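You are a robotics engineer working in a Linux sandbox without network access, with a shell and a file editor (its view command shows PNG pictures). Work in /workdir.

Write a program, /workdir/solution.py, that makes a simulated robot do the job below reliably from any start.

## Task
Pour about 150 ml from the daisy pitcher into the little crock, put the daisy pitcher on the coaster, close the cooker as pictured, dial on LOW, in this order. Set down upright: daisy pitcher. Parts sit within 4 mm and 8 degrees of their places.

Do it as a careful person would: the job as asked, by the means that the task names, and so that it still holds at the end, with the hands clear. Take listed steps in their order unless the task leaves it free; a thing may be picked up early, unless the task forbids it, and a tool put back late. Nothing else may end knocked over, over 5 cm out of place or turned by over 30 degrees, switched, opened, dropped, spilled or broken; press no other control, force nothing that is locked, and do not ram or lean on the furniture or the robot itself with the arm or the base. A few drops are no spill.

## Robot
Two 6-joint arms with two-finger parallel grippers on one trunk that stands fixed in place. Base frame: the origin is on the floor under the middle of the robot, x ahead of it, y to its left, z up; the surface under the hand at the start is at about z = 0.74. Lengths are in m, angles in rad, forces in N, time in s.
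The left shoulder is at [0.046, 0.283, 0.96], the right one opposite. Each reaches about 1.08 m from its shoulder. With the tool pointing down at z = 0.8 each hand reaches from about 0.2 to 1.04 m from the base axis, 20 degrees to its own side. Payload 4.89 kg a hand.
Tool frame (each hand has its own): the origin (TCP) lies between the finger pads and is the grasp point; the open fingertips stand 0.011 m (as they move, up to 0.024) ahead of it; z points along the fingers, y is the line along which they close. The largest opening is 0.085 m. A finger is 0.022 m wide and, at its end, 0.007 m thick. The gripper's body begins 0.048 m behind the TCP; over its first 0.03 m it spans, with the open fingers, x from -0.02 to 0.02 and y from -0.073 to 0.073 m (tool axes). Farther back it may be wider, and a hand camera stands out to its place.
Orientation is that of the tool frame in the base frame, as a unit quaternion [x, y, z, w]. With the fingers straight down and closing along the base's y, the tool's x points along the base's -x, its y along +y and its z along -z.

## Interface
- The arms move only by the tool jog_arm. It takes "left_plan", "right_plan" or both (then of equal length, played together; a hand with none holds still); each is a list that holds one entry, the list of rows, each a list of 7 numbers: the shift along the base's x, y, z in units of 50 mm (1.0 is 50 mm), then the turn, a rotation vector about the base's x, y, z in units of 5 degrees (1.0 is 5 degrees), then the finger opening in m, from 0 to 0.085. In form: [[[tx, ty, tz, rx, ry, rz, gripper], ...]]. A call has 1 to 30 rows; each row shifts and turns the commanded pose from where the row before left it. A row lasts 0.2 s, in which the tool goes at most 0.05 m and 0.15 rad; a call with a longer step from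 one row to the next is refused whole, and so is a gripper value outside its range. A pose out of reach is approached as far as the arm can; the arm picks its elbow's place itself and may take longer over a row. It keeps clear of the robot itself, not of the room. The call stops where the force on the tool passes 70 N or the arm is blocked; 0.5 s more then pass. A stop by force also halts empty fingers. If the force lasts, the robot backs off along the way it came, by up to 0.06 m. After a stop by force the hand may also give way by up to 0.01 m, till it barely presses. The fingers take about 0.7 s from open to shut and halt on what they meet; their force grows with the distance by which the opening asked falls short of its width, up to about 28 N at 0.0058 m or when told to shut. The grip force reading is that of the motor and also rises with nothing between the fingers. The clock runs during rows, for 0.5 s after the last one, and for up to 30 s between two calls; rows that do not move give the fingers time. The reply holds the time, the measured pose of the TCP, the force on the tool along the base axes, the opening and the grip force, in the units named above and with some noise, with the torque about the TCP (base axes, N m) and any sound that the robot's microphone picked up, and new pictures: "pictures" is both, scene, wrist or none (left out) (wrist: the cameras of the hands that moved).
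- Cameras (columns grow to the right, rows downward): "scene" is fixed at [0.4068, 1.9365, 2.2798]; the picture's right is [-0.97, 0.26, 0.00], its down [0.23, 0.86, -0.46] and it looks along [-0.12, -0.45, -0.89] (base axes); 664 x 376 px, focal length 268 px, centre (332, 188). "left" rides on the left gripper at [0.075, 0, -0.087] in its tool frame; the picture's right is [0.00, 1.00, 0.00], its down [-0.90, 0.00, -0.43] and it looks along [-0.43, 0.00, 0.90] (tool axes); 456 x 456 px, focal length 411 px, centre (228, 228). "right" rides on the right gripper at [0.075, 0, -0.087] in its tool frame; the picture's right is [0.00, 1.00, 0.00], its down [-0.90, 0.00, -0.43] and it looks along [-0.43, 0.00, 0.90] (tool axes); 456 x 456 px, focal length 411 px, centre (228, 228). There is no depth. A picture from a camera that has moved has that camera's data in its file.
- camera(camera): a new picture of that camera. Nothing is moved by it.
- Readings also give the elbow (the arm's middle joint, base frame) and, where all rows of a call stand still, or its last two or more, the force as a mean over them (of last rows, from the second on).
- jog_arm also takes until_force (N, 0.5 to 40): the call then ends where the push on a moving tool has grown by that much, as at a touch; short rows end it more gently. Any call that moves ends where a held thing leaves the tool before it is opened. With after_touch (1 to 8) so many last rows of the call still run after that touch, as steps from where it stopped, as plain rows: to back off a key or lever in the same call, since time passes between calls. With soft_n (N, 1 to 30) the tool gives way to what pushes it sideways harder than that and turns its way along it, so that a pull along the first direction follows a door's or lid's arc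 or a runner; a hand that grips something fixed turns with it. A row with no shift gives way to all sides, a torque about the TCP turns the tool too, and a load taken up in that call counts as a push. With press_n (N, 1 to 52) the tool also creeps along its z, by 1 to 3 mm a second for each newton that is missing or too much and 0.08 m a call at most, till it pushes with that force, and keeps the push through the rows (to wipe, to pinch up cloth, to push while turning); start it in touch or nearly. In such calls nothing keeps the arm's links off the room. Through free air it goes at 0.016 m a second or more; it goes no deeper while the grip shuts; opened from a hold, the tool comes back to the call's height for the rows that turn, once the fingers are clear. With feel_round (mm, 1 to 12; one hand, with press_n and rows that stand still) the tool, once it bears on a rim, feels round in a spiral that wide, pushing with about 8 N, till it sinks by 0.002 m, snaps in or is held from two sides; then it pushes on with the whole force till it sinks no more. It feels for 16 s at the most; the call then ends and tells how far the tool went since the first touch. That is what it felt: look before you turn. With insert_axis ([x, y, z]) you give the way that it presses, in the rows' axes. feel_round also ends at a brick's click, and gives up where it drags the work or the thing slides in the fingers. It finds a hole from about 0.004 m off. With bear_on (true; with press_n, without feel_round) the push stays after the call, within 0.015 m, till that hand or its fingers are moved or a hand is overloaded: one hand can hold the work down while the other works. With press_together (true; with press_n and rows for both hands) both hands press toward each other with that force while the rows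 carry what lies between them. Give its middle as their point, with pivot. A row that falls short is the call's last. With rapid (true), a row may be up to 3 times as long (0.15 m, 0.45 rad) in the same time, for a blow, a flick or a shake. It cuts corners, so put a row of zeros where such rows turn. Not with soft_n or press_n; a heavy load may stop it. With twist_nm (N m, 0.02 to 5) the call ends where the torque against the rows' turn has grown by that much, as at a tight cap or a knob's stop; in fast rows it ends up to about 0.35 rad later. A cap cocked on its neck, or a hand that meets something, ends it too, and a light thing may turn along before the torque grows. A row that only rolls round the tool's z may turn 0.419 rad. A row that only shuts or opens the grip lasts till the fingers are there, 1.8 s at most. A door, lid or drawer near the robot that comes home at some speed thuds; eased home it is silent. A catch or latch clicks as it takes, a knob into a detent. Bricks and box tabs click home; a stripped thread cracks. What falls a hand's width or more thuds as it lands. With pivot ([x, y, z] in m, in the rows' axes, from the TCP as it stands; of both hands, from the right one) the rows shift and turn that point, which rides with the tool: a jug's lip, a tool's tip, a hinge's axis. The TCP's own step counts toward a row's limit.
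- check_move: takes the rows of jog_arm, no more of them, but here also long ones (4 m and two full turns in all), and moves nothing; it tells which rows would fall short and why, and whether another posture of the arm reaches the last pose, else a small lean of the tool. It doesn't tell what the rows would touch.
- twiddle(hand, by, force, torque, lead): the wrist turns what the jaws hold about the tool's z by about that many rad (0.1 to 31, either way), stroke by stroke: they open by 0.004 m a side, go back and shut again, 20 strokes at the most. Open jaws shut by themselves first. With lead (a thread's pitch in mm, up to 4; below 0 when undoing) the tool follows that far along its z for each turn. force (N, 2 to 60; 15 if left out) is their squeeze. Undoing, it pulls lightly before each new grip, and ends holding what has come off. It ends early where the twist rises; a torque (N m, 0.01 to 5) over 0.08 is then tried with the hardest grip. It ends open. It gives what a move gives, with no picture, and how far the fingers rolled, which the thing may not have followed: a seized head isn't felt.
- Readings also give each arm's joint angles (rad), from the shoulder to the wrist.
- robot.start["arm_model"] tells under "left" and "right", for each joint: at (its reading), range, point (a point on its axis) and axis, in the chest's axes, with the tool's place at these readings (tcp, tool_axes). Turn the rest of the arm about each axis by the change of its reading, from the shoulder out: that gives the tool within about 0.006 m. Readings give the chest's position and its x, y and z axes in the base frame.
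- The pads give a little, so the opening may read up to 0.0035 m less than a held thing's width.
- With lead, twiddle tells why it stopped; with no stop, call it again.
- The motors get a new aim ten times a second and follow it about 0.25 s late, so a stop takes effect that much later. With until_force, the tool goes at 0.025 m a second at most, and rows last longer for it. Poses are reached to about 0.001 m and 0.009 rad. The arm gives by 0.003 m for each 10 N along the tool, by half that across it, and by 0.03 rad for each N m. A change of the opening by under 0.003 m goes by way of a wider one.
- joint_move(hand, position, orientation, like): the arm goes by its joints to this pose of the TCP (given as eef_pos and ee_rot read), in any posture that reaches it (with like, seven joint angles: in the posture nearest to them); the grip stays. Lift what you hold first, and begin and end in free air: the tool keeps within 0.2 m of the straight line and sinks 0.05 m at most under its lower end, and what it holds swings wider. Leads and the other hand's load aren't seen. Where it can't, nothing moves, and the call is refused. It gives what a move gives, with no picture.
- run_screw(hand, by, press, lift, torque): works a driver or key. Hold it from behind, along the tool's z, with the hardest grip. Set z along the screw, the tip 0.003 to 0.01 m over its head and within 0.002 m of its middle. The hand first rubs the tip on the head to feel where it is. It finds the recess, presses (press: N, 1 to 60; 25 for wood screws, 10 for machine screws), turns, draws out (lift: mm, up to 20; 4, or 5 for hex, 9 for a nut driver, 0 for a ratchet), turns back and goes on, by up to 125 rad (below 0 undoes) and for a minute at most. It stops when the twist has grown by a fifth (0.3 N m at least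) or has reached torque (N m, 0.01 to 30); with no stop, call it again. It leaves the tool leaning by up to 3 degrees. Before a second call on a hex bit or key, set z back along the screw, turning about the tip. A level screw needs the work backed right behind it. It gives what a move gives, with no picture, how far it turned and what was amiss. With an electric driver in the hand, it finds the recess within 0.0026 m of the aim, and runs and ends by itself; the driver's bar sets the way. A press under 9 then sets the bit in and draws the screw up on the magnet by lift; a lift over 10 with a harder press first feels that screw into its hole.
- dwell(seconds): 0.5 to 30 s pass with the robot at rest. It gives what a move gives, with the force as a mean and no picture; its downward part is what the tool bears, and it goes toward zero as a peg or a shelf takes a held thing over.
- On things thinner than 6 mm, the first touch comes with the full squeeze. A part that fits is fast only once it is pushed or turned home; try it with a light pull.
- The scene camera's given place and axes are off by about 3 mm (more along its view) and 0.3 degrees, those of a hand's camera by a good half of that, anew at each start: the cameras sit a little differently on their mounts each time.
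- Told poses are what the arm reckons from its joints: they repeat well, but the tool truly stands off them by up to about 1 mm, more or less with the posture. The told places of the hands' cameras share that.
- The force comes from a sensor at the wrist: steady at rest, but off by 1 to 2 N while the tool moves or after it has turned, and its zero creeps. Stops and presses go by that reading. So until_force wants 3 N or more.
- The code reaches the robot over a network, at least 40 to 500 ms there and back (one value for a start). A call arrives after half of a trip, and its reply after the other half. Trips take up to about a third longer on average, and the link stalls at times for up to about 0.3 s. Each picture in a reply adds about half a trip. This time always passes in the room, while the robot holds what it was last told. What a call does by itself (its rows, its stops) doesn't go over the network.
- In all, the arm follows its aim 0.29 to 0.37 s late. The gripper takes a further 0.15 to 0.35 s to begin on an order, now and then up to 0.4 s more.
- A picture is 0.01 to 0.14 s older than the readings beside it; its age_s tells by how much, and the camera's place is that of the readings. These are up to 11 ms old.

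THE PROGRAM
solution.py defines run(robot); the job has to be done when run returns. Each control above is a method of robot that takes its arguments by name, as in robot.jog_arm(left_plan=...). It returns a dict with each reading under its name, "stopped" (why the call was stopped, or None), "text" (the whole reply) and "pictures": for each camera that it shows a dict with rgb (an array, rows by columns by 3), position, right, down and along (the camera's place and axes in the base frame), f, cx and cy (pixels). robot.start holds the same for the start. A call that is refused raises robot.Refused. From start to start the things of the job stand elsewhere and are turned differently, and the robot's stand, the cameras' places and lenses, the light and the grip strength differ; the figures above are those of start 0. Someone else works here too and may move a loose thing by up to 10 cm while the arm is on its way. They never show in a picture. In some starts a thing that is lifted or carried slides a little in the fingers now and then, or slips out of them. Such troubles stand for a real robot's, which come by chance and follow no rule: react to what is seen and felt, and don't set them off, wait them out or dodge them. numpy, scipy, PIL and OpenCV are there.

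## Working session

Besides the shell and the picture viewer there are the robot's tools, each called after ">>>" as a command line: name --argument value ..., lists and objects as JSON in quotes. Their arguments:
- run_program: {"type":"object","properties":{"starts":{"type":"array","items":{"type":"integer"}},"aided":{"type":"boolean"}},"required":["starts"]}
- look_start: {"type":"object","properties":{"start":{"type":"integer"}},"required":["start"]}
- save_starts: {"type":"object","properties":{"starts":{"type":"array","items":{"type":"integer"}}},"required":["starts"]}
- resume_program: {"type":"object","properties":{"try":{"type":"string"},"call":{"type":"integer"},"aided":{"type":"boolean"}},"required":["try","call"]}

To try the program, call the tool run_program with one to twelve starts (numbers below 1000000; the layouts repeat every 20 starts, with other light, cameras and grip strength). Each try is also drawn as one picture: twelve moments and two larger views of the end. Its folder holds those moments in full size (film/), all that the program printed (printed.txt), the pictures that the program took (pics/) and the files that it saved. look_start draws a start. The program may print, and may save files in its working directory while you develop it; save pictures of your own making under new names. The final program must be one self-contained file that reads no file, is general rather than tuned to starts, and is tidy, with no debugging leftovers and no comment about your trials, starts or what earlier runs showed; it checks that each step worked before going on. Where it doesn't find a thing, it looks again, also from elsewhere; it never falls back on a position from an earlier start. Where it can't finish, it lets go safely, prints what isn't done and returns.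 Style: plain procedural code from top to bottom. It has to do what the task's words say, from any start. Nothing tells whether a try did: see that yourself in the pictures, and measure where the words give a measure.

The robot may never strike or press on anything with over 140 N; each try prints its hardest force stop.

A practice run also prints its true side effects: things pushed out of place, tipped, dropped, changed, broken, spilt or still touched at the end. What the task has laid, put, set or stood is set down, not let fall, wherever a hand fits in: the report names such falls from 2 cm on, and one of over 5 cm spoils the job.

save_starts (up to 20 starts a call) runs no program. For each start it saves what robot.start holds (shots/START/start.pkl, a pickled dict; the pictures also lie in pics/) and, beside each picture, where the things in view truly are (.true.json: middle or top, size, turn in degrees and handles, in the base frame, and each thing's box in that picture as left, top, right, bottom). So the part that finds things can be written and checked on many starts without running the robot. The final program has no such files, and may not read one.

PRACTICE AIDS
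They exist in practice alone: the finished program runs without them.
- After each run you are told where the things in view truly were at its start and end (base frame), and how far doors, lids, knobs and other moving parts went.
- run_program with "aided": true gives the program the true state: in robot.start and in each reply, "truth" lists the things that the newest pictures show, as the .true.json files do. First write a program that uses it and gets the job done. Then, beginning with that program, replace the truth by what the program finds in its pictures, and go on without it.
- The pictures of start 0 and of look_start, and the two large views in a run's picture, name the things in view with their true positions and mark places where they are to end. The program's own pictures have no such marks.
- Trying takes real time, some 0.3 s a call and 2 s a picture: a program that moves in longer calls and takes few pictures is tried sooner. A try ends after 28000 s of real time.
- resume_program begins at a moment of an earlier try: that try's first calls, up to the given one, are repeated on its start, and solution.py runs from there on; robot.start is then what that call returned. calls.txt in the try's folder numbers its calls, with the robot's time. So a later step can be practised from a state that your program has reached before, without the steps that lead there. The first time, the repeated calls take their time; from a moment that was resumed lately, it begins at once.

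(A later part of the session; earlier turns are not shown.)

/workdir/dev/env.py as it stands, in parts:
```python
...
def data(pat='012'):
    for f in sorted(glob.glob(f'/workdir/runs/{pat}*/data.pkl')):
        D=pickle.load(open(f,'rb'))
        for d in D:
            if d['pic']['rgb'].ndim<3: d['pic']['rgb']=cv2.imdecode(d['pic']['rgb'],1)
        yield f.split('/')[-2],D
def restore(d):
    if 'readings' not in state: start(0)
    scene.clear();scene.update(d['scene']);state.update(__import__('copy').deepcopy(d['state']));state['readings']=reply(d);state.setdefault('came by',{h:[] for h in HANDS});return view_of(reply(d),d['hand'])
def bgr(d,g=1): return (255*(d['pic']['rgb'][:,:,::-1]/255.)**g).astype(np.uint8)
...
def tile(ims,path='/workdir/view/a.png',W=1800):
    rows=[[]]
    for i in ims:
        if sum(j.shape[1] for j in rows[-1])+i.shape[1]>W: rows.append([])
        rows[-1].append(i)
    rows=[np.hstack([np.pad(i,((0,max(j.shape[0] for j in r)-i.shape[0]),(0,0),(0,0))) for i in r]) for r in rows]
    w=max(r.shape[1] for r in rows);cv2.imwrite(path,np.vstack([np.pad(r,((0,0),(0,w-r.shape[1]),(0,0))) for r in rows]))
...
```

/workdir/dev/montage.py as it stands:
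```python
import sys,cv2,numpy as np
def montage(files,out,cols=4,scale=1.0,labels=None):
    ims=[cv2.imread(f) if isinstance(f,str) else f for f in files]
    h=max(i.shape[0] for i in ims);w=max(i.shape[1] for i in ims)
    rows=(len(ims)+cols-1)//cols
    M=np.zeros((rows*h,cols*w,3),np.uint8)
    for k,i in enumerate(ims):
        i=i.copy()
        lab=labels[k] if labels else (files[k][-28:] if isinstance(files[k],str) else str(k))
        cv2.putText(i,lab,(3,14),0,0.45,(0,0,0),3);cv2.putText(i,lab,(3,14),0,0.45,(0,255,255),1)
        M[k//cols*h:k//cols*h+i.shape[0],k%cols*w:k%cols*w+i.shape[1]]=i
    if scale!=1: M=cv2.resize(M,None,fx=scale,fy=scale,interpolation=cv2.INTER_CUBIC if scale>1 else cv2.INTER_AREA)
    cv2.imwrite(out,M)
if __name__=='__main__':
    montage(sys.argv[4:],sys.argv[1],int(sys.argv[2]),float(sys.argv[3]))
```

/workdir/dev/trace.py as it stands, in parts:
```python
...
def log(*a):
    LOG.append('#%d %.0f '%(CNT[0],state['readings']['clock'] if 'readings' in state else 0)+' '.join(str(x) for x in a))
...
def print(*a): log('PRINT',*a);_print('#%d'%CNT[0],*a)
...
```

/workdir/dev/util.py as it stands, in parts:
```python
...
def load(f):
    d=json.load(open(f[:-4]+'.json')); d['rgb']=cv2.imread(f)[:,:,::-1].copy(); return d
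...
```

```bash
cd /workdir && cat parts/70_close.py parts/90_run.py
```

```text
# ---------------------------------------------------------------- closing the cooker

def seat(height, toward=0.0):
    return standing(at_height(scene["cooker"][:3, 3], height), toward)


def is_seated(name, height, within):
    pose = scene[name]
    return (level_gap(pose[:3, 3], scene["cooker"][:3, 3]) < within and abs(pose[2, 3] - height) < 0.005
            and angle_between(pose[:3, 2], UP) < 5)


def awkwardness(hand, pose):
    """A small cost for reaching far and for a wrist that is rolled far round."""
    return 3 * level_gap(pose[:3, 3], state["shoulder"][hand]) + 0.25 * abs(solve_joints(hand, pose)[0][0, 5])


def lay_on_crock(name, height, grips, opening, width, own):
    """Take the seal or the lid by one of the (cost, grip) options and lay it on the crock."""
    pose = scene[name]

    def cost(hand, grip, toward):
        here, there = pose @ grip, seat(height + 0.01, toward) @ grip
        return (strain(hand, [here, shifted(here, 0.14 * UP)], opening, skip=own)
                + strain(hand, [there, shifted(there, 0.05 * UP)], opening, skip=own))

    choice = cheapest([(extra + awkwardness(hand, pose @ grip) + abs(turn) / 100, hand, grip, facing(pose) + turn)
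                       for hand, (extra, grip), turn in itertools.product(HANDS, grips, (0, -40, 40, -80, 80))], cost)
    if choice is None:
        raise Trouble(f"the {name} can't be reached")
    hand, grip, toward = choice
    take(name, hand, grip, opening, width, 0.07 * UP)
    go(hand, tool_for(hand, standing(at_height(pose[:3, 3], height + 0.045), facing(pose))))
    travel(hand, tool_for(hand, seat(height + 0.045, toward)))
    aside = watch(OTHER[hand], "cooker")
    check_hold(hand, [look(hand), aside])
    if level_gap(held_pose(hand)[:3, 3], scene["cooker"][:3, 3]) > 0.02:
        reach(hand, tool_for(hand, seat(height + 0.045, toward)), 0.0)
    lower(hand, seat(height, toward), above=0.014)
    state["covered"] = True
    release(hand)
    return hand


def fit_part(name, height, within, *how):
    """Lay a part on the crock, and again if need be, until a look from above shows it in its place."""
    find(name)
    for _ in range(3):
        if not is_seated(name, height, within):
            confirm([find(name, [lay_on_crock(name, height, *how)])], "cooker")
    if not is_seated(name, height, within):
        raise Trouble(f"the {name} doesn't sit in its place")


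def fit_seal():
    band = SEAL_OUTER - SEAL_INNER
    grips = [(0.0, tool_pose((SEAL_INNER + band / 2) * heading(around), around + side, 0.0, fingertip(band) - 0.0055))
             for around, side in itertools.product(np.arange(0.0, 360.0, 20.0), (-90, 90))]
    fit_part("seal", SEAL_SEATED, 0.0028, grips, 0.03, band, ("seal", "cooker", "table", "board"))


def fit_lid():
    grips = [(abs(lean) / 30, tool_pose(-0.009 * UP, side, lean, fingertip(2 * KNOB_RADIUS) - 0.009))
             for side, lean in itertools.product(np.arange(0.0, 360.0, 30.0), (0, -20, 20))]
    fit_part("lid", KNOB_SEATED, 0.0035, grips, 0.06, 2 * KNOB_RADIUS, ("lid", "knob"))


def inspect_cooker(hands=HANDS):
    """Look at the lidded cooker from above: note where it stands and how far its clips are open."""
    before = scene["lid"]
    view = find("lid", hands)
    scene["cooker"] = shifted(scene["cooker"], at_height(difference(before, scene["lid"])[0], 0))
    scene["seal"] = seat(SEAL_SEATED)
    if knob_is_covered():
        scene["thermometer"] = in_knob(0.0)
    turn, _ = best_of([view], scene["cooker"], np.arange(-40.0, 40.0), lambda turn: placed(standing(np.zeros(3), turn), PANEL))
    scene["cooker"] = scene["cooker"] @ standing(np.zeros(3), turn)
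    for side in state["clips"]:
        state["clips"][side], _ = best_of([view], scene["cooker"], [*range(-3, 51), CLIP_OPEN],
                                          lambda angle: clip_outline(side, angle))
    if not confirm([view], "cooker"):
        raise Trouble("the cooker isn't under its lid")
    return view


def clip_strokes(side, lean, count, flip):
    """For each of `count` strokes, the tool poses that swing a gripped clip on toward shut."""
    strokes, marks = [], np.linspace(state["clips"][side], -3.0, count + 1)
    out = facing(scene["cooker"]) + side
    for first, last in zip(marks, marks[1:]):
        clip = scene["cooker"] @ clip_pose(side, first)
        grip = tool_pose(apply(clip, [0.001, 0, 0.045]), out + flip, -lean if flip else lean, fingertip(CLIP_WIDTH) - 0.008)
        swings = np.linspace(0, last - first, int((first - last) / 5) + 2)
        strokes.append([turned(grip, clip[:3, 1], swing, clip[:3, 3]) for swing in swings])
    return strokes


def shut_clip(side):
    def cost(hand, *how):
        strokes = clip_strokes(side, *how)
        poses = [backed(strokes[0][0], 0.06), *itertools.chain(*strokes), backed(strokes[-1][-1], 0.05)]
        return strain(hand, poses, 0.04, skip=("clips", "lid", "seal"))

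    options = [(abs(lean + (state["clips"][side] + 3) / count / 2) / 30 + count / 2 + flip / 180
                + 3 * level_gap(apply(scene["cooker"], 0.1 * heading(side)), state["shoulder"][hand]), hand, lean, count, flip)
               for hand, lean, count, flip in itertools.product(HANDS, range(-45, 26, 5), (1, 2, 3, 4, 6), (0, 180))
               if lean + (state["clips"][side] + 3) / count < 42]
    choice = cheapest(options, cost)
    if choice is None:
        raise Trouble("a clip can't be reached")
    hand, strokes = choice[0], clip_strokes(side, *choice[1:])
    reach(hand, backed(strokes[0][0], 0.06), 0.04)
    view, clip = look(hand), scene["cooker"] @ clip_pose(side, state["clips"][side])
    if all(seen_near(view, part, clip) is None for part in (CLIP_TAB, CLIP_ARM)):
        raise Trouble("a clip is no longer where it was")
    for stroke in strokes:
        go(hand, stroke[0])
        settle(hand, stroke[0], within=0.001)
        set_grip(hand, CLIP_WIDTH - 0.004)
        play(hand, stroke[1:])
        set_grip(hand, 0.04)
    go(hand, backed(pose_of(hand), 0.05))


def shut_clips():
    for _ in range(5):
        inspect_cooker()
        side = max(state["clips"], key=state["clips"].get)
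        if state["clips"][side] < 4:
            return
        shut_clip(side)
    raise Trouble("a clip won't shut")


def in_knob(toward):
    """The thermometer at home in the lid's knob."""
    return frame(at_height(scene["lid"][:3, 3], KNOB_SEATED + HEAD_THICKNESS / 2), heading(toward), -UP)


def plan_insertion(hand, grip):
    """The best (cost, bearing) for standing the thermometer in the knob with this grip."""
    def cost(toward):
        home = in_knob(toward) @ grip
        return strain(hand, [shifted(home, 0.14 * UP), home, backed(home, 0.05)], 0.055, skip=("knob", "thermometer"))

    return best_turn(bearing(state["shoulder"][hand] - scene["lid"][:3, 3]), cost)


def way_out():
    """Shifts that lift the lying thermometer clear, first away from the cooker if it lies close by."""
    points = apply(scene["thermometer"], np.linspace(0 * PROBE_TIP, PROBE_TIP, 8)) - scene["cooker"][:3, 3]
    nearest = min((at_height(point, 0) for point in points), key=np.linalg.norm)
    aside = max(0.0, 0.125 - np.linalg.norm(nearest)) * unit(nearest)
    return [0.015 * UP + 0.4 * aside, 0.025 * UP + aside, 0.15 * UP + aside]


def locate_thermometer():
    """Find the thermometer, and its height and slope by a second look from one side."""
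    first = find("thermometer")
    pose = scene.pop("thermometer")
    across = unit(np.cross(pose[:3, 0], eye(first) - pose[:3, 3]))
    second = look_at(HANDS, points_of("thermometer", pose), 0.24, 60.0, lambda way: 20 * max(0.0, 0.45 - abs(way @ across)))
    views = [uncluttered(view, TABLE + 0.03) for view in (first, second)]
    scene["thermometer"] = refine(views, OUTLINES["thermometer"], pose, (0.002, 0.002, 0.005, 0, 4, 1.5), blur=8.0, rounds=24)


def lifting_strain(hand, grip, opening):
    tool = scene["thermometer"] @ grip
    poses = [backed(tool, 0.08), backed(tool, 0.03), tool] + [shifted(tool, shift) for shift in way_out()]
    return strain(hand, poses, opening, skip=("thermometer", "table", "board"))


def lift_thermometer(hand, grip, opening, width):
    shifts = way_out()
    take("thermometer", hand, grip, opening, width, -0.08 * (scene["thermometer"] @ grip)[:3, 2])
    start = pose_of(hand)
    for shift in shifts:
        go(hand, shifted(start, shift))


def plan_head_grip():
    """(hand, grip) across the thermometer's head that also serves to stand it in the knob; None if there is none."""
    def cost(hand, grip):
        total = lifting_strain(hand, grip, 0.046)
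        return total + plan_insertion(hand, grip)[0] if np.isfinite(total) else total

    pose, options = scene["thermometer"], []
    for hand, flip, lean in itertools.product(HANDS, (0, 180), range(-20, 46, 5)):
        tool = tool_pose(pose[:3, 3], facing(pose) + flip, -lean if flip else lean, fingertip(2 * HEAD_RADIUS) - 0.008)
        options.append((abs(lean - 30) / 30 + flip / 90 + 2 * level_gap(pose[:3, 3], state["shoulder"][hand]),
                        hand, np.linalg.inv(pose) @ tool))
    return cheapest(options, cost)


def lay_thermometer_free():
    """Take the head by its two faces, and lay the thermometer where it can be gripped across the head."""
    pose = scene["thermometer"]
    grips = [(hand, tool_pose(np.zeros(3), side, lean, fingertip(HEAD_THICKNESS) + 0.006))
             for hand, side, lean in itertools.product(HANDS, (90.0, -90.0), range(-50, 51, 10))]
    grips = [(lifting_strain(hand, grip, 0.03) + grip[2, 2], hand, grip) for hand, grip in grips]
    for place, turn in itertools.product(free_spots(pose[:3, 3]), (0.0, -60.0, 60.0, -120.0, 120.0)):
        along = facing(pose) + turn
        there = standing(place - 0.05 * heading(along) + HEAD_RADIUS * UP, along) @ LYING
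        choice = cheapest(grips, lambda hand, grip: strain(
            hand, [there @ grip, shifted(there @ grip, 0.08 * UP)], 0.03, skip=("thermometer", "table")))
        scene["thermometer"] = there
        serves = choice is not None and plan_head_grip() is not None
        scene["thermometer"] = pose
        if serves:
            hand, grip = choice
            lift_thermometer(hand, grip, 0.03, HEAD_THICKNESS)
            travel(hand, tool_for(hand, shifted(there, 0.08 * UP)))
            lower(hand, there, above=0.015)
            release(hand)
            return


def face_on_knob():
    return standing(at_height(scene["lid"][:3, 3], KNOB_SEATED + HEAD_THICKNESS))


def read_face(view):
    """Whether the view shows the thermometer's face over the knob; if so, its pose is noted, x along the needle."""
    face = seen_near(view, FACE, face_on_knob())
    if face is None:
        return False
    needle, merit = best_of([view], face, np.arange(0.0, 360.0), lambda turn: placed(standing(np.zeros(3), turn), NEEDLE))
    state["face"] = refine([view], np.vstack([FACE, NEEDLE]), standing(face[:3, 3], needle), (0.0002, 0.0002, 0, 0, 0, 2), blur=1.5)
    return merit > LIKELY


def thermometer_is_home():
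    """Whether a slanted look, which is free of the lamp's glare, shows the thermometer's head right on the knob."""
    points = apply(face_on_knob(), FACE[:24:3, :3]) + 0.004 * UP
    return any(read_face(look_at(HANDS, points, 0.22, elevation)) for elevation in (54.0, 42.0, 66.0))


def aim_at_knob(hand):
    """Let the other hand look along the pads at the stem and the knob, which the holding hand's camera can't see."""
    knob, sideways = scene["lid"][:3, 3], pose_of(hand)[:3, 1]
    aside = look_at([OTHER[hand]], knob + 0.035 * UP, 0.26, 35.0, lambda way: 10 * (1 - abs(way @ sideways)))
    lid = refine([aside], KNOB_FLANKS, scene["lid"], (0, 0.002, 0, 0, 0, 0), standing(knob, bearing(eye(aside) - knob)))
    if not confirm([aside], "lid") or level_gap(scene["lid"][:3, 3], knob) > 0.005:
        raise Trouble("the lid is no longer where it was")
    scene["lid"] = lid
    check_hold(hand, [look(hand), aside])


def fit_thermometer():
    if state["attempt"]:
        inspect_cooker()
    if knob_is_covered() and thermometer_is_home():
        return
    locate_thermometer()
    if plan_head_grip() is None:
        lay_thermometer_free()
        locate_thermometer()
    choice = plan_head_grip()
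    if choice is None:
        raise Trouble("the thermometer can't be reached")
    hand, grip = choice
    lift_thermometer(hand, grip, 0.046, 2 * HEAD_RADIUS)
    toward = plan_insertion(hand, grip)[1]
    length = PROBE_TIP[0] - HEAD_THICKNESS / 2
    travel(hand, tool_for(hand, shifted(in_knob(toward), (length + 0.025) * UP)))
    for _ in range(3):
        aim_at_knob(hand)
        short = lower(hand, in_knob(toward), PROBE_TIP, length + 0.012)
        if short < 0.018:
            state["let go at"] = 0.055
            release(hand, 0.05)
            break
        go(hand, shifted(pose_of(hand), (length + 0.025 - short) * UP))
    if state["held"] or not thermometer_is_home():
        raise Trouble("the thermometer isn't in the knob")


def needle_turn():
    return wrap(facing(scene["cooker"]) + NEEDLE_PICTURED - facing(state["face"]))


def twist_poses(side, turn):
    """Tool poses that turn the thermometer's head from above."""
    middle = state["face"][:3, 3]
    return [tool_pose(middle, side + part, 0.0, fingertip(2 * HEAD_RADIUS) - 0.009)
            for part in np.linspace(0, turn, int(abs(turn) / 8) + 2)]


def twist_thermometer():
    """Turn the thermometer in its hole until it faces the way that the leaflet shows."""
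    def cost(hand, side):
        poses = twist_poses(side, planned)
        return strain(hand, [backed(poses[0], 0.05), *poses, backed(poses[-1], 0.05)], 0.05, skip=("knob", "thermometer"))

    if state["attempt"]:
        fit_thermometer()
    for _ in range(3):
        planned = needle_turn()
        if abs(planned) < 4:
            return
        choice = cheapest([(awkwardness(hand, twist_poses(side + planned / 2, 0)[0]), hand, side)
                           for hand, side in itertools.product(HANDS, np.arange(0.0, 360.0, 20.0))], cost)
        if choice is None:
            raise Trouble("the thermometer's head can't be reached")
        hand, side = choice
        reach(hand, backed(twist_poses(side, 0)[0], 0.05), 0.05)
        if not read_face(look(hand)):
            raise Trouble("the thermometer is no longer where it was")
        poses = twist_poses(side, planned + wrap(needle_turn() - planned))
        go(hand, poses[0])
        settle(hand, poses[0])
        set_grip(hand, 2 * HEAD_RADIUS - 0.003)
        play(hand, poses[1:])
        set_grip(hand, 0.05)
        go(hand, backed(poses[-1], 0.05))
        if not (read_face(look(hand)) or thermometer_is_home()):
            raise Trouble("the thermometer isn't in the knob")


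def dial_angle(view):
    """How far the dial's pointer is turned clockwise from OFF."""
    angle, merit = best_of([view], scene["cooker"], np.arange(-10.0, 190.0), lambda angle: placed(standing(DIAL, -angle), POINTER))
    if merit < LIKELY:
        raise Trouble("the dial's pointer can't be seen")
    return angle


def dial_push(angle, flip, gap=0.0):
    """The tool with a corner of its nearly shut fingers against the dial's bar, when that stands at `angle`."""
    corner = DIAL + 0.0125 * heading(-angle) + (0.005 + gap) * heading(90.0 - angle)
    return scene["cooker"] @ tool_pose(corner + (0.011, 0.011, -0.007), flip, 0.0, fingertip(0.008))


def look_at_dial(hand):
    dial = apply(scene["cooker"], DIAL)
    view = look_at([hand], dial + 0.01 * UP, 0.22)
    pose = refine([view], PANEL, scene["cooker"], (0.003, 0.003, 0, 0, 0, 0.5), standing(dial), 6.0)
    if support([view], PANEL, pose) < SURE:
        inspect_cooker()
        raise Trouble("the dial is no longer where it was")
    scene["cooker"] = pose
    return dial_angle(view)


def turn_dial():
    """Push the dial's bar round with the fingertips, as there is no room to turn the hand beside the cooker."""
    def cost(hand, flip):
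        poses = [shifted(dial_push(0.0, flip), 0.1 * UP), dial_push(0.0, flip), dial_push(DIAL_LOW, flip)]
        return strain(hand, poses, 0.008, skip=("dial", "panel"))

    choice = cheapest([(awkwardness(hand, dial_push(0.0, flip)) + flip / 90, hand, flip)
                       for hand, flip in itertools.product(HANDS, (0.0, 180.0))], cost)
    if choice is None:
        raise Trouble("the dial can't be reached")
    hand, flip = choice
    aim = DIAL_LOW
    angle = look_at_dial(hand)
    for _ in range(3):
        if angle > DIAL_LOW - 5:
            break
        reach(hand, shifted(dial_push(angle, flip, 0.005), 0.06 * UP), 0.008)
        go(hand, dial_push(angle, flip, 0.005), 0.005, until_force=6)
        play(hand, [dial_push(between, flip) for between in np.linspace(angle, aim, 14)])
        go(hand, dial_push(aim, flip, 0.004))
        go(hand, shifted(pose_of(hand), 0.1 * UP))
        angle = look_at_dial(hand)
        aim += min(DIAL_LOW - angle, 10.0)
    if abs(angle - DIAL_LOW) > 7:
        raise Trouble(f"the dial stands at {angle:.0f} degrees")


# ---------------------------------------------------------------- the job

STEPS = [("find the things", survey),
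         ("pour 150 ml into the crock", pour),
         ("put the pitcher on the coaster", put_pitcher_on_coaster),
         ("lay the seal on the crock", fit_seal),
         ("put the lid on", fit_lid),
         ("shut the clips", shut_clips),
         ("stand the thermometer in the lid", fit_thermometer),
         ("turn the thermometer as pictured", twist_thermometer),
         ("turn the dial to LOW", turn_dial)]


def begin(robot):
    start = robot.start
    chest = np.array(start["chest position"])
    state.update({"robot": robot, "readings": start, "held": {}, "lost": {}, "covered": False,
                  "clips": {90.0: CLIP_OPEN, -90.0: CLIP_OPEN},
                  "opening": {hand: WIDE_OPEN for hand in HANDS},
                  "shoulder": {hand: chest + start["arm_model"][hand]["point"][0] for hand in HANDS},
                  "came by": {hand: [] for hand in HANDS},
                  "mount": {hand: MOUNT for hand in HANDS},
                  "finger pictures": {hand: [start] for hand in HANDS}})
    for hand in HANDS:
        calibrate(hand, [start])
    state["overviews"] = [view_of(start, hand) for hand in HANDS]


def put_back():
    """Set down what a hand holds where it was taken from."""
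    for hand, (name, _) in list(state["held"].items()):
        home = state["taken from"]
        if name == "pitcher":
            raise_pitcher(hand)
            stand_pitcher(hand, home)
        else:
            go(hand, shifted(pose_of(hand), 0.03 * UP))
            travel(hand, tool_for(hand, shifted(home, 0.14 * UP)))
            lower(hand, home, above=0.12)
            release(hand)


def succeeds(step, tries):
    """Do a step, beginning afresh with empty hands after any trouble."""
    for attempt in range(tries):
        state["attempt"] = attempt
        try:
            if attempt:
                put_back()
            step()
            return True
        except (Trouble, state["robot"].Refused) as trouble:
            print(f"Trouble: {trouble}.")
    return False


def run(robot):
    begin(robot)
    undone, blocked = [], False
    for words, step in STEPS:
        if blocked or not succeeds(step, 5):
            undone.append(words)
            blocked = blocked or step is not twist_thermometer
    succeeds(put_back, 2)
    for hand in sorted(set(HANDS) - set(state["held"]), key=lambda hand: pose_of(hand)[2, 3]):
        succeeds(lambda: park(hand), 1)
    print("Not done: " + "; ".join(undone) + "." if undone else "The job is done.")
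```

```bash
cd /workdir && for f in dev/env.py dev/trace.py dev/ftest.py dev/sub.py dev/margins.py dev/mock.py build.sh; do echo "=== $f"; cat $f; done; ls runs | tr '\n' ' '
```

```text
=== dev/env.py
import sys,glob,json,time,pickle;sys.path.insert(0,'/workdir/dev')
import util
from montage import montage
for f in sorted(glob.glob('/workdir/parts/*.py')): exec(compile(open(f).read(),f,'exec'))
np.set_printoptions(precision=4,suppress=True,linewidth=200)
def start(s):
    class R: start=pickle.load(open(f'/workdir/shots/{s}/start.pkl','rb'))
    state.clear();begin(R);scene.clear();return R.start
def data(pat='012'):
    for f in sorted(glob.glob(f'/workdir/runs/{pat}*/data.pkl')):
        D=pickle.load(open(f,'rb'))
        for d in D:
            if d['pic']['rgb'].ndim<3: d['pic']['rgb']=cv2.imdecode(d['pic']['rgb'],1)
        yield f.split('/')[-2],D
def restore(d):
    if 'readings' not in state: start(0)
    scene.clear();scene.update(d['scene']);state.update(__import__('copy').deepcopy(d['state']));state['readings']=reply(d);state.setdefault('came by',{h:[] for h in HANDS});return view_of(reply(d),d['hand'])
def bgr(d,g=1): return (255*(d['pic']['rgb'][:,:,::-1]/255.)**g).astype(np.uint8)
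def reply(d): return dict(d['readings'],pictures={d['hand']:d['pic']})
def draw(view,items,scale=1,gain=150):
    im=np.clip(view['colours'][...,2::-1]*np.array([.5,.75,1.1])*gain,0,255);im=(im*(.6+.4*view['colours'][...,3:])).astype(np.uint8)
    im=cv2.resize(im,None,fx=scale,fy=scale,interpolation=cv2.INTER_CUBIC)
    for o,p in items:
        c,seen=contrasts(view,o,p[None],2.0)
        X=apply(p,o[:,:3]);X=X+o[:,6:7]*unit(np.cross(X-eye(view),o[:,3:6]@p[:3,:3].T))
        for q,v,s in zip(project(view,X),c[0],seen[0]):
            if np.abs(q).max()<2000: cv2.circle(im,tuple(int(x) for x in (q+.5)*scale),1,(255,0,0) if not s else (0,255,0) if v>.5 else (0,255,255) if v>.2 else (255,0,255),-1)
    return im
def cal(D):
    start(0)
    for h in HANDS: calibrate(h,[reply(d) for d in D if d['hand']==h][:2])
def tposes(T):
    g=lambda n:np.array(T[n].get('centre',T[n].get('top')));Y=lambda n:T[n]['yaw'];o={}
    if 'little crock' in T:o['cooker']=frame(at_height(g('little crock'),CROCK_TOP),UP,heading(Y('little crock')-90))
    if 'daisy pitcher' in T:y=Y('daisy pitcher');o['pitcher']=frame(g('daisy pitcher')+.06*UP+.0175*heading(y),UP,heading(y))
    if 'coaster' in T:o['coaster']=shifted(np.eye(4),at_height(g('coaster'),COASTER_TOP))
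    if 'little cooker lid' in T:o['lid']=shifted(np.eye(4),g('little cooker lid')+.025*UP)
    if 'lid seal' in T:o['seal']=shifted(np.eye(4),g('lid seal')+.004*UP)
    if 'dial thermometer' in T:
        t=T['dial thermometer'];a=heading(t['yaw']-90)*np.sin(np.radians(t.get('tilt',0)))+UP*np.cos(np.radians(t.get('tilt',0)))
        y=heading(t['yaw']+180.);o['thermometer']=frame(g('dial thermometer')+a*.053,np.cross(-a,y),-a)
    if 'slow cooker leaflet' in T:o['leaflet']=frame(at_height(g("slow cooker leaflet"),TABLE)+.095*heading(Y("slow cooker leaflet")-90),UP,heading(Y('slow cooker leaflet')-90))
    if 'drying board' in T:o['board']=frame(at_height(g('drying board'),.795),UP,heading(Y('drying board')-90))
    return o
def rect(v,P,z,ur,vr,res=.25,grid=10,ax=(0,1,2)):
    c=v['camera'];p=dict(position=c[:3,3],right=c[:3,0],down=c[:3,1],along=c[:3,2],f=v['f'],cx=228,cy=228,rgb=np.clip(v['colours'][...,:3]*[200,140,80],0,255).astype(np.uint8))
    return util.rect(p,P[:3,3]+z*P[:3,ax[2]],P[:3,ax[0]],P[:3,ax[1]],ur,vr,res,grid,.7)
def tile(ims,path='/workdir/view/a.png',W=1800):
    rows=[[]]
    for i in ims:
        if sum(j.shape[1] for j in rows[-1])+i.shape[1]>W: rows.append([])
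        rows[-1].append(i)
    rows=[np.hstack([np.pad(i,((0,max(j.shape[0] for j in r)-i.shape[0]),(0,0),(0,0))) for i in r]) for r in rows]
    w=max(r.shape[1] for r in rows);cv2.imwrite(path,np.vstack([np.pad(r,((0,0),(0,w-r.shape[1]),(0,0))) for r in rows]))
def fake(f,w=.0852):
    p=util.load(f);h='left' if 'left' in f else 'right'
    t=frame(np.array(p['position']),p['along'],np.array(p['right']))@np.linalg.inv(MOUNT)
    return {'pictures':{h:p},h+'_eef_pos':t[:3,3],h+'_grip_width':w},h
=== dev/trace.py


# ---- dev only
import time,pickle,sys,traceback,copy
TR={};LOG=[];SHOTS=[];CNT=[0]
np.set_printoptions(precision=4,suppress=True,linewidth=200)
def log(*a):
    LOG.append('#%d %.0f '%(CNT[0],state['readings']['clock'] if 'readings' in state else 0)+' '.join(str(x) for x in a))
def _who():
    return '>'.join(f.name for f in traceback.extract_stack() if f.name in globals() and f.name not in('run','_run','succeeds','_who','_note','play','log','look','go'))
def _mm(v): return np.round(1000*np.asarray(v),1)
_N={'cooker':('little crock',None),'pitcher':('daisy pitcher',(-.0175,0,-.06)),'coaster':('coaster',None),'seal':('lid seal',(0,0,-.004)),'lid':('little cooker lid',(0,0,-.025)),'thermometer':('dial thermometer',(.053,0,0))}
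def _err(name,pose):
    n,o=_N[name];t=TR.get(n)
    if not t: return ''
    c=np.array(t.get('centre',t.get('top')));e=apply(pose,o or (0,0,0))-c
    return 'err %s%s tilt %.1f/%s'%(_mm(e if o else e[:2]),'' if t['n']==CNT[0] else '(old)',angle_between(pose[:3,2],UP),t.get('tilt',0))
def _snap():
    return dict(scene=dict(scene),state=copy.deepcopy({k:v for k,v in state.items() if k not in('robot','readings','overviews','finger pictures')}),truth=dict(TR),n=CNT[0])
def _note(r):
    for t in r.get('truth') or []:
        if t['name']=='coaster' and 'top' not in t: continue
        t=dict(t,n=CNT[0]);o=TR.get(t['name']);TR[t['name']]=t
        c=lambda t:np.array(t.get('centre',t.get('top',[0,0,0])))
        if o and np.linalg.norm(c(o)-c(t))>.0025 and not any(_N[n][0]==t['name'] for n,_ in state.get('held',{}).values()): log('MOVED',t['name'],_mm(c(t)-c(o)),'since #%d'%o['n'],c(t),t.get('yaw'),t.get('tilt',''))
    for h,p in (r.get('pictures') or {}).items():
        if h!='scene': SHOTS.append(dict(_snap(),label=_who(),hand=h,pic=dict(p,rgb=cv2.imencode('.png',np.asarray(p['rgb']))[1]),readings={k:v for k,v in r.items() if k not in('pictures','truth')}))
def _wrap(robot):
    class W:
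        start=robot.start; Refused=robot.Refused
        def __getattr__(s,n):
            def g(**k):
                r=getattr(robot,n)(**k);CNT[0]+=1
                if n=='jog_arm':
                    h='left' if 'left_plan' in k else 'right'
                    extra=[l[:110] for l in r['text'].split('\n') if l.strip() and not l.startswith(('left','right','chest','clock','truth','pictures'))]
                    LOG.append('  .%d %.1f %s%d %s F%s w%.4f %.0f %s %s'%(CNT[0],r['clock'],h[0],len(k[h+'_plan'][0]),r[h+'_eef_pos'],r[h+'_force'],r[h+'_grip_width'],r[h+'_finger_force'],_who(),extra or ''))
                _note(r)
                return r
            return g
    _note(robot.start)
    return W()
def _hook(name,say):
    f=globals()[name]
    def g(*a,**k):
        before=_snap();t=time.process_time()
        r=f(*a,**k)
        try:
            s=say(r,before,*a,**k)
            if s is not None: log(name,s,'(%.1fs)'%(time.process_time()-t))
        except Exception as e: log('hook',name,repr(e))
        return r
    globals()[name]=g
_hook('sight',lambda r,b,v,n:'%s %.2f %s %s'%(n,r[0],r[1][:3,3],_err(n,r[1])))
_hook('confirm',lambda r,b,v,n,*a:'%s %s sup %.2f d%s %s'%(n,r,support(v,outline_of(n),scene[n]),_mm((scene[n]-b['scene'][n])[:3,3]),_err(n,scene[n])))
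def _ch(r,b,h,v):
    n=state['held'][h][0];o=HELD[n][0];d=difference(b['state']['held'][h][1],state['held'][h][1])
    return '%s sup %s d%s r%s %s'%(n,[round(float(support([x],o,held_pose(h))),2) for x in v],_mm(d[0]),np.round(np.degrees(d[1]),1),_err(n,held_pose(h)))
_hook('check_hold',_ch)
_hook('inspect_pitcher',lambda r,b,h:'%s ml %s'%(r and round(r),_err('pitcher',held_pose(h))))
_hook('trace_mouth',lambda r,b,v,q,p:'None' if r is None else 'd%s r%s'%(_mm(difference(p,r)[0]@p[:3,:3]),np.degrees(difference(p,r)[1]@p[:3,:3]).round(1)))
_hook('support',lambda r,b,*a:'%s %.2f'%(sys._getframe(2).f_code.co_name,r) if _who().endswith(('seen_near','look_at_dial')) else None)
_hook('tip_pitcher',lambda r,b,h,*a:'%s -> %.0f'%(np.round(a,1),r))
_hook('lower',lambda r,b,*a,**k:'short %.1f'%(1000*r))
_hook('best_of',lambda r,b,*a:'%s %.2f'%r)
_hook('locate_thermometer',lambda r,b:'%s %s'%(scene['thermometer'][:3,3],_err('thermometer',scene['thermometer'])))
_hook('read_face',lambda r,b,v:'%s turn %.0f off %s'%(r,needle_turn(),_mm((state['face']-scene['cooker'])[:2,3])))
_hook('find_leaflet',lambda r,b:'%s %.0f sup %.2f true %s'%(scene['leaflet'][:3,3],facing(scene['leaflet']),support(state['overviews'],LEAFLET,scene['leaflet']),{k:v for k,v in TR.get('slow cooker leaflet',{}).items() if k in('centre','yaw')}))
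_hook('find_board',lambda r,b,v:'%s %.0f'%(scene['board'][:3,3],facing(scene['board'])) if 'board' in scene else 'NONE')
for _n in('plan_pouring_grip','plan_shift','plan_head_grip'): _hook(_n,lambda r,b:'None' if r is None else '%s z%s'%(r[0],r[1][:3,2]))
_print=print
def print(*a): log('PRINT',*a);_print('#%d'%CNT[0],*a)
_run=run
def run(robot):
    try: _run(_wrap(robot))
    except Exception: print(traceback.format_exc()[-900:])
    finally:
        open('log.txt','w').write('\n'.join(LOG)+'\n');pickle.dump(SHOTS,open('data.pkl','wb'));pickle.dump(_snap(),open('end.pkl','wb'))
=== dev/ftest.py
exec(open('/workdir/dev/env.py').read())
import re
from multiprocessing import Pool
cv2.setNumThreads(1)
def job(run):
  out=[]
  for n,D in data(run):
    L=open(f'/workdir/runs/{n}/log.txt').read()
    for d in D:
        if 'find>look_at' not in d['label']: continue
        name=re.search(r'\n#%d \d+ sight (\w+)'%d['n'],L).group(1)
        if name not in sys.argv[2].split(','): continue
        v=restore(d);m,p=sight(v,name);T=tposes(d['truth']).get(name)
        s='%s #%d %s %.2f %s tilt %.1f'%(n[9:],d['n'],name,m,np.round(1000*(p-T)[:3,3],1),angle_between(p[:3,2],UP))
        if name=='cooker': s+=' yaw %.1f'%wrap(facing(p)-facing(T))
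        if name=='seal' and 'survey' in d['label']:
            scene['seal']=p;scene.pop('board',0);find_board(v);s+=' board %.0f %.2f'%(facing(scene['board']),support([v],BOARD,scene['board'])) if 'board' in scene else ' NONE'
        out.append((name,s))
  return out
with Pool(2) as P: R=sum(P.map(job,[f.split('/')[-1] for f in sorted(glob.glob('/workdir/runs/%s*'%sys.argv[1]))]),[])
for _,s in sorted(R): print(s)
=== dev/sub.py
import glob,re
def sub(f,a,b):
    f=glob.glob('/workdir/parts/'+f+'*')[0]
    s=open(f).read();assert s.count(a)==1,(f,a,s.count(a));open(f,'w').write(s.replace(a,b))
def fn(f,name,new):
    f=glob.glob('/workdir/parts/'+f+'*')[0]
    s=open(f).read();m=re.search(r'^def %s\(.*?\n(\n\n|\Z)'%name,s,re.S|re.M);assert m,name
    open(f,'w').write(s[:m.start()]+(new+m.group(1) if new else '')+s[m.end():])
=== dev/margins.py
import sys,glob,re,collections,numpy as np
S=collections.defaultdict(list)
for f in sorted(glob.glob('/workdir/runs/%s*/log.txt'%sys.argv[1])):
    r=f.split('start')[1].split('/')[0];who='';last={}
    for l in open(f):
        w=l.split()
        if l.startswith('  .'):
            m=re.search(r'F\[(.*?)\] w(\S+) \S+ (\S+)',l);who=m.group(3);F=np.array(eval(m.group(1)));h=w[2][0]
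            if h in last and 'travel' not in who: S['F '+'>'.join(who.split('>')[:1]+who.split('>')[-2:])].append((-np.linalg.norm(F-last[h]),r+w[0]))
            last[h]=F;continue
        if len(w)<4: continue
        top=who.split('>')[0];k=None
        ctx=top+':'+([x for x in ('take','watch','aim_at_knob','inspect_cooker') if x in who]+[''])[0]
        if w[2]=='sight' and 'overview' not in who and 'find>look_at' in who: k,v='sight %s %s'%(w[3],top!='survey'),float(w[4])
        if w[2]=='confirm': k,v='confirm %s %s'%(w[3],ctx),float(w[6])
        if w[2]=='support': k,v='support '+top,float(w[4])
        if w[2]=='best_of': k,v='best_of '+top,float(w[4])
        if w[2]=='lower': k,v='lower '+top,-abs(float(w[4]))
        if k: S[k].append((v,r+w[0]))
for k in sorted(S):
    v=sorted(S[k])
    if k[0]=='F' and v[0][0]>-8 or k.endswith('False'): continue
    print(k,'n%d med %.2f |'%(len(v),np.median([x[0] for x in v])),' '.join('%.2f(%s)'%x for x in v[:3]))
=== dev/mock.py
exec(open('/workdir/dev/env.py').read())
import traceback,io,contextlib
from multiprocessing import Pool
cv2.setNumThreads(1)
TH={}
for x in pickle.load(open('/workdir/view/stest_thermometer.pkl','rb')):
    if x[2]=='thermometer' and x[4]<.015 and x[3]>TH.get(x[0]%20,(0,))[0]: TH[x[0]%20]=(x[3],x[6])
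def who(): return '>'.join(f.name for f in traceback.extract_stack() if 'parts' in f.filename and f.name not in('run','succeeds','play','look','go'))
M={}
def world_of(s):
    ends=[f for f in sorted(glob.glob('/workdir/runs/01[4-9]*/end.pkl')+glob.glob('/workdir/runs/0[2-9]*/end.pkl')) if int(f.split('start')[1].split('/')[0])%20==s]
    for e in ends:
        D=next(data(e.split('/')[-2]+'/../'+e.split('/')[-2]))[1]
        S=[d['scene'] for d in D if len(d['scene'])>=9 or 'thermometer' in d['scene'] and 'pitcher' in d['scene']]+[pickle.load(open(e,'rb'))['scene']]
        if 'pitcher' in S[0] and 'thermometer' in S[0]:
            W=S[0];V=[restore(d) for d in D if 'overview' in d['label']];break
    else:
        T=util.truth(s);T.update(util.truth(100+s));W=tposes(T);V=[];W['thermometer']=TH[s][1] if s in TH else W.get('thermometer');W.pop('board',0)
        if 'leaflet' not in W: W['leaflet']=standing(at_height(apply(W['cooker'],[-.29,.08,0]),TABLE),facing(W['cooker']))
        W['wall']=standing(W['leaflet'][:3,3]-.25*W['cooker'][:3,0],facing(W['cooker']))
        if 'lid' not in W: W['lid']=standing(at_height(W['seal'][:3,3]+.17*W['cooker'][:3,0],.8))
        if W['thermometer'] is None: W['thermometer']=standing(at_height(apply(W['cooker'],[-.15,.1,0]),.757),90)@LYING
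    if 'board' not in W or abs(wrap(facing(W['board'])-facing(W['cooker'])))>30: f=facing(W['cooker']);W['board']=standing(at_height(W['seal'][:3,3],.795)-.115*heading(f+23.2),f)
    return dict(W),V
class Mock:
    class Refused(Exception): pass
    def __init__(s,n):
        s.start=pickle.load(open(f'/workdir/shots/{n}/start.pkl','rb'));s.r={k:v for k,v in s.start.items() if k!='pictures'};s.n=0;s.pics=0
    def jog_arm(s,pictures=None,until_force=None,**k):
        (key,(rows,)),=k.items();h=key[:-5];r=s.r=dict(s.r,stopped=None);s.n+=1
        P=np.eye(4);P[:3,:3]=Rotation.from_quat(r[h+'_ee_rot']).as_matrix();P[:3,3]=r[h+'_eef_pos'];Ps=[P]
        assert 0<len(rows)<=30
        for row in rows:
            P=shifted(P,np.array(row[:3])*.05);P[:3,:3]=Rotation.from_rotvec(np.radians(5*np.array(row[3:6]))).as_matrix()@P[:3,:3];Ps.append(P)
        if until_force and h in state['held'] and 'lower' in who():
            z=M['z'];r['stopped']='force' if P[2,3]<z else None;Ps=[shifted(p,max(0,z-p[2,3])*UP) for p in Ps];P=Ps[-1]
        q,sp=solve_joints(h,Ps)
        if sp.min()<-.02: print('  LIMIT',h,who(),'%.2f'%sp.min(),q[sp.argmin()].round(2))
        if np.abs(np.diff(q,axis=0)).max()>.4: print('  JUMP',h,who())
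        w=rows[-1][6]
        if 'take' in who() and w==0 or h in state['held']: w=M['width']
        old=dict(scene);scene.update({k:v for k,v in M['W'].items() if k not in scene and k not in [n for n,_ in state['held'].values()]})
        skip=[] if 'travel' in who() or 'pitcher' in who() and 'take' not in who() and 'lower' not in who() and 'release' not in who() and 'raise' not in who() else [n for n,_ in solids() if n not in('leaflet','wall','trunk')]
        c=clearance(h,q,w,load_of(h),skip,other=True);scene.clear();scene.update(old)
        if c.min()<0: print('  HIT',h,who(),'%.3f'%c.min())
        r.update({h+'_eef_pos':P[:3,3],h+'_ee_rot':Rotation.from_matrix(P[:3,:3]).as_quat(),h+'_grip_width':w,h+'_joint angles':np.insert(q[-1],2,0),'clock':r['clock']+.9+.2*len(rows)})
        if pictures:
            s.pics+=1;c=P@MOUNT;r=dict(r,pictures={h:dict(rgb=np.full((456,456,3),(200,140,80),np.uint8),along=c[:3,2],right=c[:3,0],f=411,cx=228,cy=228)})
        return r
def frac(v,o,p):
    X=apply(p,o[:,:3]);far=[h for h in HANDS if np.linalg.norm(pose_of(h)[:3,3]-v['tool'][:3,3])>.001]
    return (contrasts(v,o,p[None],2)[1][0]&~(screened(eye(v),X,far[0]) if len(far)==1 else np.zeros(len(X),bool))).mean()
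_take,_release,_bare=take,release,bare_table
def take(name,hand,grip,opening,width,way): M['width']=width;_take(name,hand,grip,opening,width,way);M['s']+=' %s:%s%.0f'%(name[:4],hand[0],angle_between(pose_of(hand)[:3,2],-UP))
def release(hand,back=.06): n=state['held'][hand][0];_release(hand,back);M['W'][n]=scene[n]
_lower=lower
def lower(h,p,*a,**k): M['z']=tool_for(h,p)[2,3];return _lower(h,p,*a,**k)
def sight(v,name): return .9*frac(v,outline_of(name),M['W'][name]),M['W'][name]
def refine(v,o,p,*a,**k): return p
def calibrate(*a): pass
def support(vs,o,p):
    held=state['held']
    if 'check_hold' in who(): state['held']={}
    f=[frac(v,o,p) for v in vs];state['held']=held
    if f[-1]<.5: print('  seen',np.round(f,2),who())
    return .9 if sum(f)>.2 else 0
def find_leaflet(): scene.update(leaflet=M['W']['leaflet'],wall=M['W']['wall'])
def find_board(v): scene['board']=M['W']['board']
def trace_mouth(v,q,p): return q
def milk_in(v,p): M['m']=M.get('m') or 'tip_' in who();return 25 if M['m'] else 180
def best_of(v,p,vals,f):
    if 'dial' in who(): M['d']=M.get('d',-90)+90;support(v,f(0),p);return M['d'],.9
    if 'read_face' in who(): M['f']=M.get('f',0)+1;return facing(scene['cooker'])-70+(170*(-1)**M['n'] if M['f']<3 else 0),.9
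    if vals[0]==-40: support(v,f(0),p);return 0,.9
    side=90. if f(0)[0,1]>0 else -90.;a=0 if side in M['shut'] else 70;support(v,f(a),p);return a,.9
_shut=shut_clip
def shut_clip(side): _shut(side);M['shut'].append(side)
def bare_table(place):
    o=state['overviews'];state['overviews']=M['V']+o[:2];r=_bare(place);state['overviews']=o;return r
def job(s):
    out=io.StringIO();t=time.time()
    with contextlib.redirect_stdout(out):
        try:
            W,V=world_of(s);M.clear();M.update(n=s,W=W,V=V,shut=[],s='');state.clear();scene.clear();R=Mock(s);run(R)
        except Exception: print(traceback.format_exc()[-700:])
    print('== %d: %d calls %d pics %.0fs +%.0fs%s\n%s'%(s,R.n,R.pics,R.r['clock'],time.time()-t,M['s'],''.join(dict.fromkeys(out.getvalue().replace('The job is done.\n','').replace('Poured about 149 ml.\n','').splitlines(True)))),end='',flush=True)
if __name__=='__main__':
    with Pool(2) as P: P.map(job,eval(sys.argv[1]),1)
=== build.sh
#!/bin/bash
cd /workdir; cat parts/*.py "$@" > solution.py; python3 -m py_compile solution.py
002_start3 003_start3 004_start3 005_start3 006_start3 007_start1 008_start1 009_start1 010_start1 011_start20 011_start26 011_start35 011_start37 012_start20 012_start21 012_start22 012_start26 012_start32 012_start37 014_start40 014_start41 014_start42 014_start43 014_start44 014_start45 014_start46 014_start50 014_start52 014_start55 014_start57 014_start58 015_start60 015_start61 015_start62 015_start65 016_start63 016_start64 016_start66 016_start67 016_start68 016_start70 016_start75 016_start77 017_start69 017_start71 017_start72 017_start73 017_start74 017_start76 017_start78 017_start79 017_start80 017_start95 
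```

```bash
cd /workdir && export OMP_NUM_THREADS=1 OPENBLAS_NUM_THREADS=1 && cat > dev/sealcrock.py <<'EOF'
exec(open('/workdir/dev/env.py').read())
import re
out=[]
for pat in ('015','016','017'):
  for n,D in data(pat):
    L=open(f'/workdir/runs/{n}/log.txt').read()
    for d in D:
        if 'find>look_at' not in d['label']: continue
        m=re.search(r'\n#%d \d+ sight (\w+)'%d['n'],L)
        if m and m.group(1)=='seal': out.append((n,d))
pickle.dump(out,open('/workdir/view/seals.pkl','wb'))
for n,d in out: print(n,d['n'],d['label'],d['state']['covered'])
EOF
python3 dev/sealcrock.py | awk '{print $1,$2,$4}' | tr '\n' ';'
```

```text
015_start60 15 False;015_start60 81 False;015_start60 99 True;015_start61 16 False;015_start61 79 False;015_start61 97 True;015_start62 14 False;015_start65 16 False;015_start65 61 False;015_start65 80 True;016_start63 16 False;016_start63 58 False;016_start63 76 True;016_start64 15 False;016_start64 59 False;016_start64 77 True;016_start66 14 False;016_start66 74 False;016_start66 93 True;016_start67 17 False;016_start67 66 False;016_start67 86 True;016_start68 14 False;016_start68 54 False;016_start68 72 True;016_start70 16 False;016_start70 123 False;016_start70 142 True;016_start75 16 False;016_start75 80 False;016_start75 99 True;016_start77 14 False;016_start77 55 False;016_start77 73 True;017_start69 16 False;017_start69 58 False;017_start69 77 True;017_start71 16 False;017_start71 56 False;017_start71 74 True;017_start72 16 False;017_start72 62 False;017_start72 81 True;017_start73 16 False;017_start73 57 False;017_start73 76 True;017_start74 14 False;017_start74 54 False;017_start74 74 True;017_start76 15 False;017_start76 55 False;017_start76 73 True;017_start76 75 True;017_start76 79 True;017_start78 14 False;017_start78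 84 False;017_start78 104 True;017_start79 14 False;017_start79 54 False;017_start79 72 True;017_start80 14 False;017_start95 16 False;017_start95 82 False;017_start95 101 True;
```

```bash
cd /workdir && export OMP_NUM_THREADS=1 OPENBLAS_NUM_THREADS=1 && cat > dev/t1.py <<'EOF'
exec(open('/workdir/dev/env.py').read())
S=pickle.load(open('/workdir/view/seals.pkl','rb'))
ims=[]
for n,d in S:
    if not d['state']['covered']: continue
    v=restore(d)
    im=bgr(d)[88:368,88:368].copy()
    cv2.putText(im,n[9:]+' #%d'%d['n'],(3,14),0,.5,(255,255,255),1)
    ims.append(im)
tile(ims,W=1700)
EOF
python3 dev/t1.py
```

```text
(no output)
```

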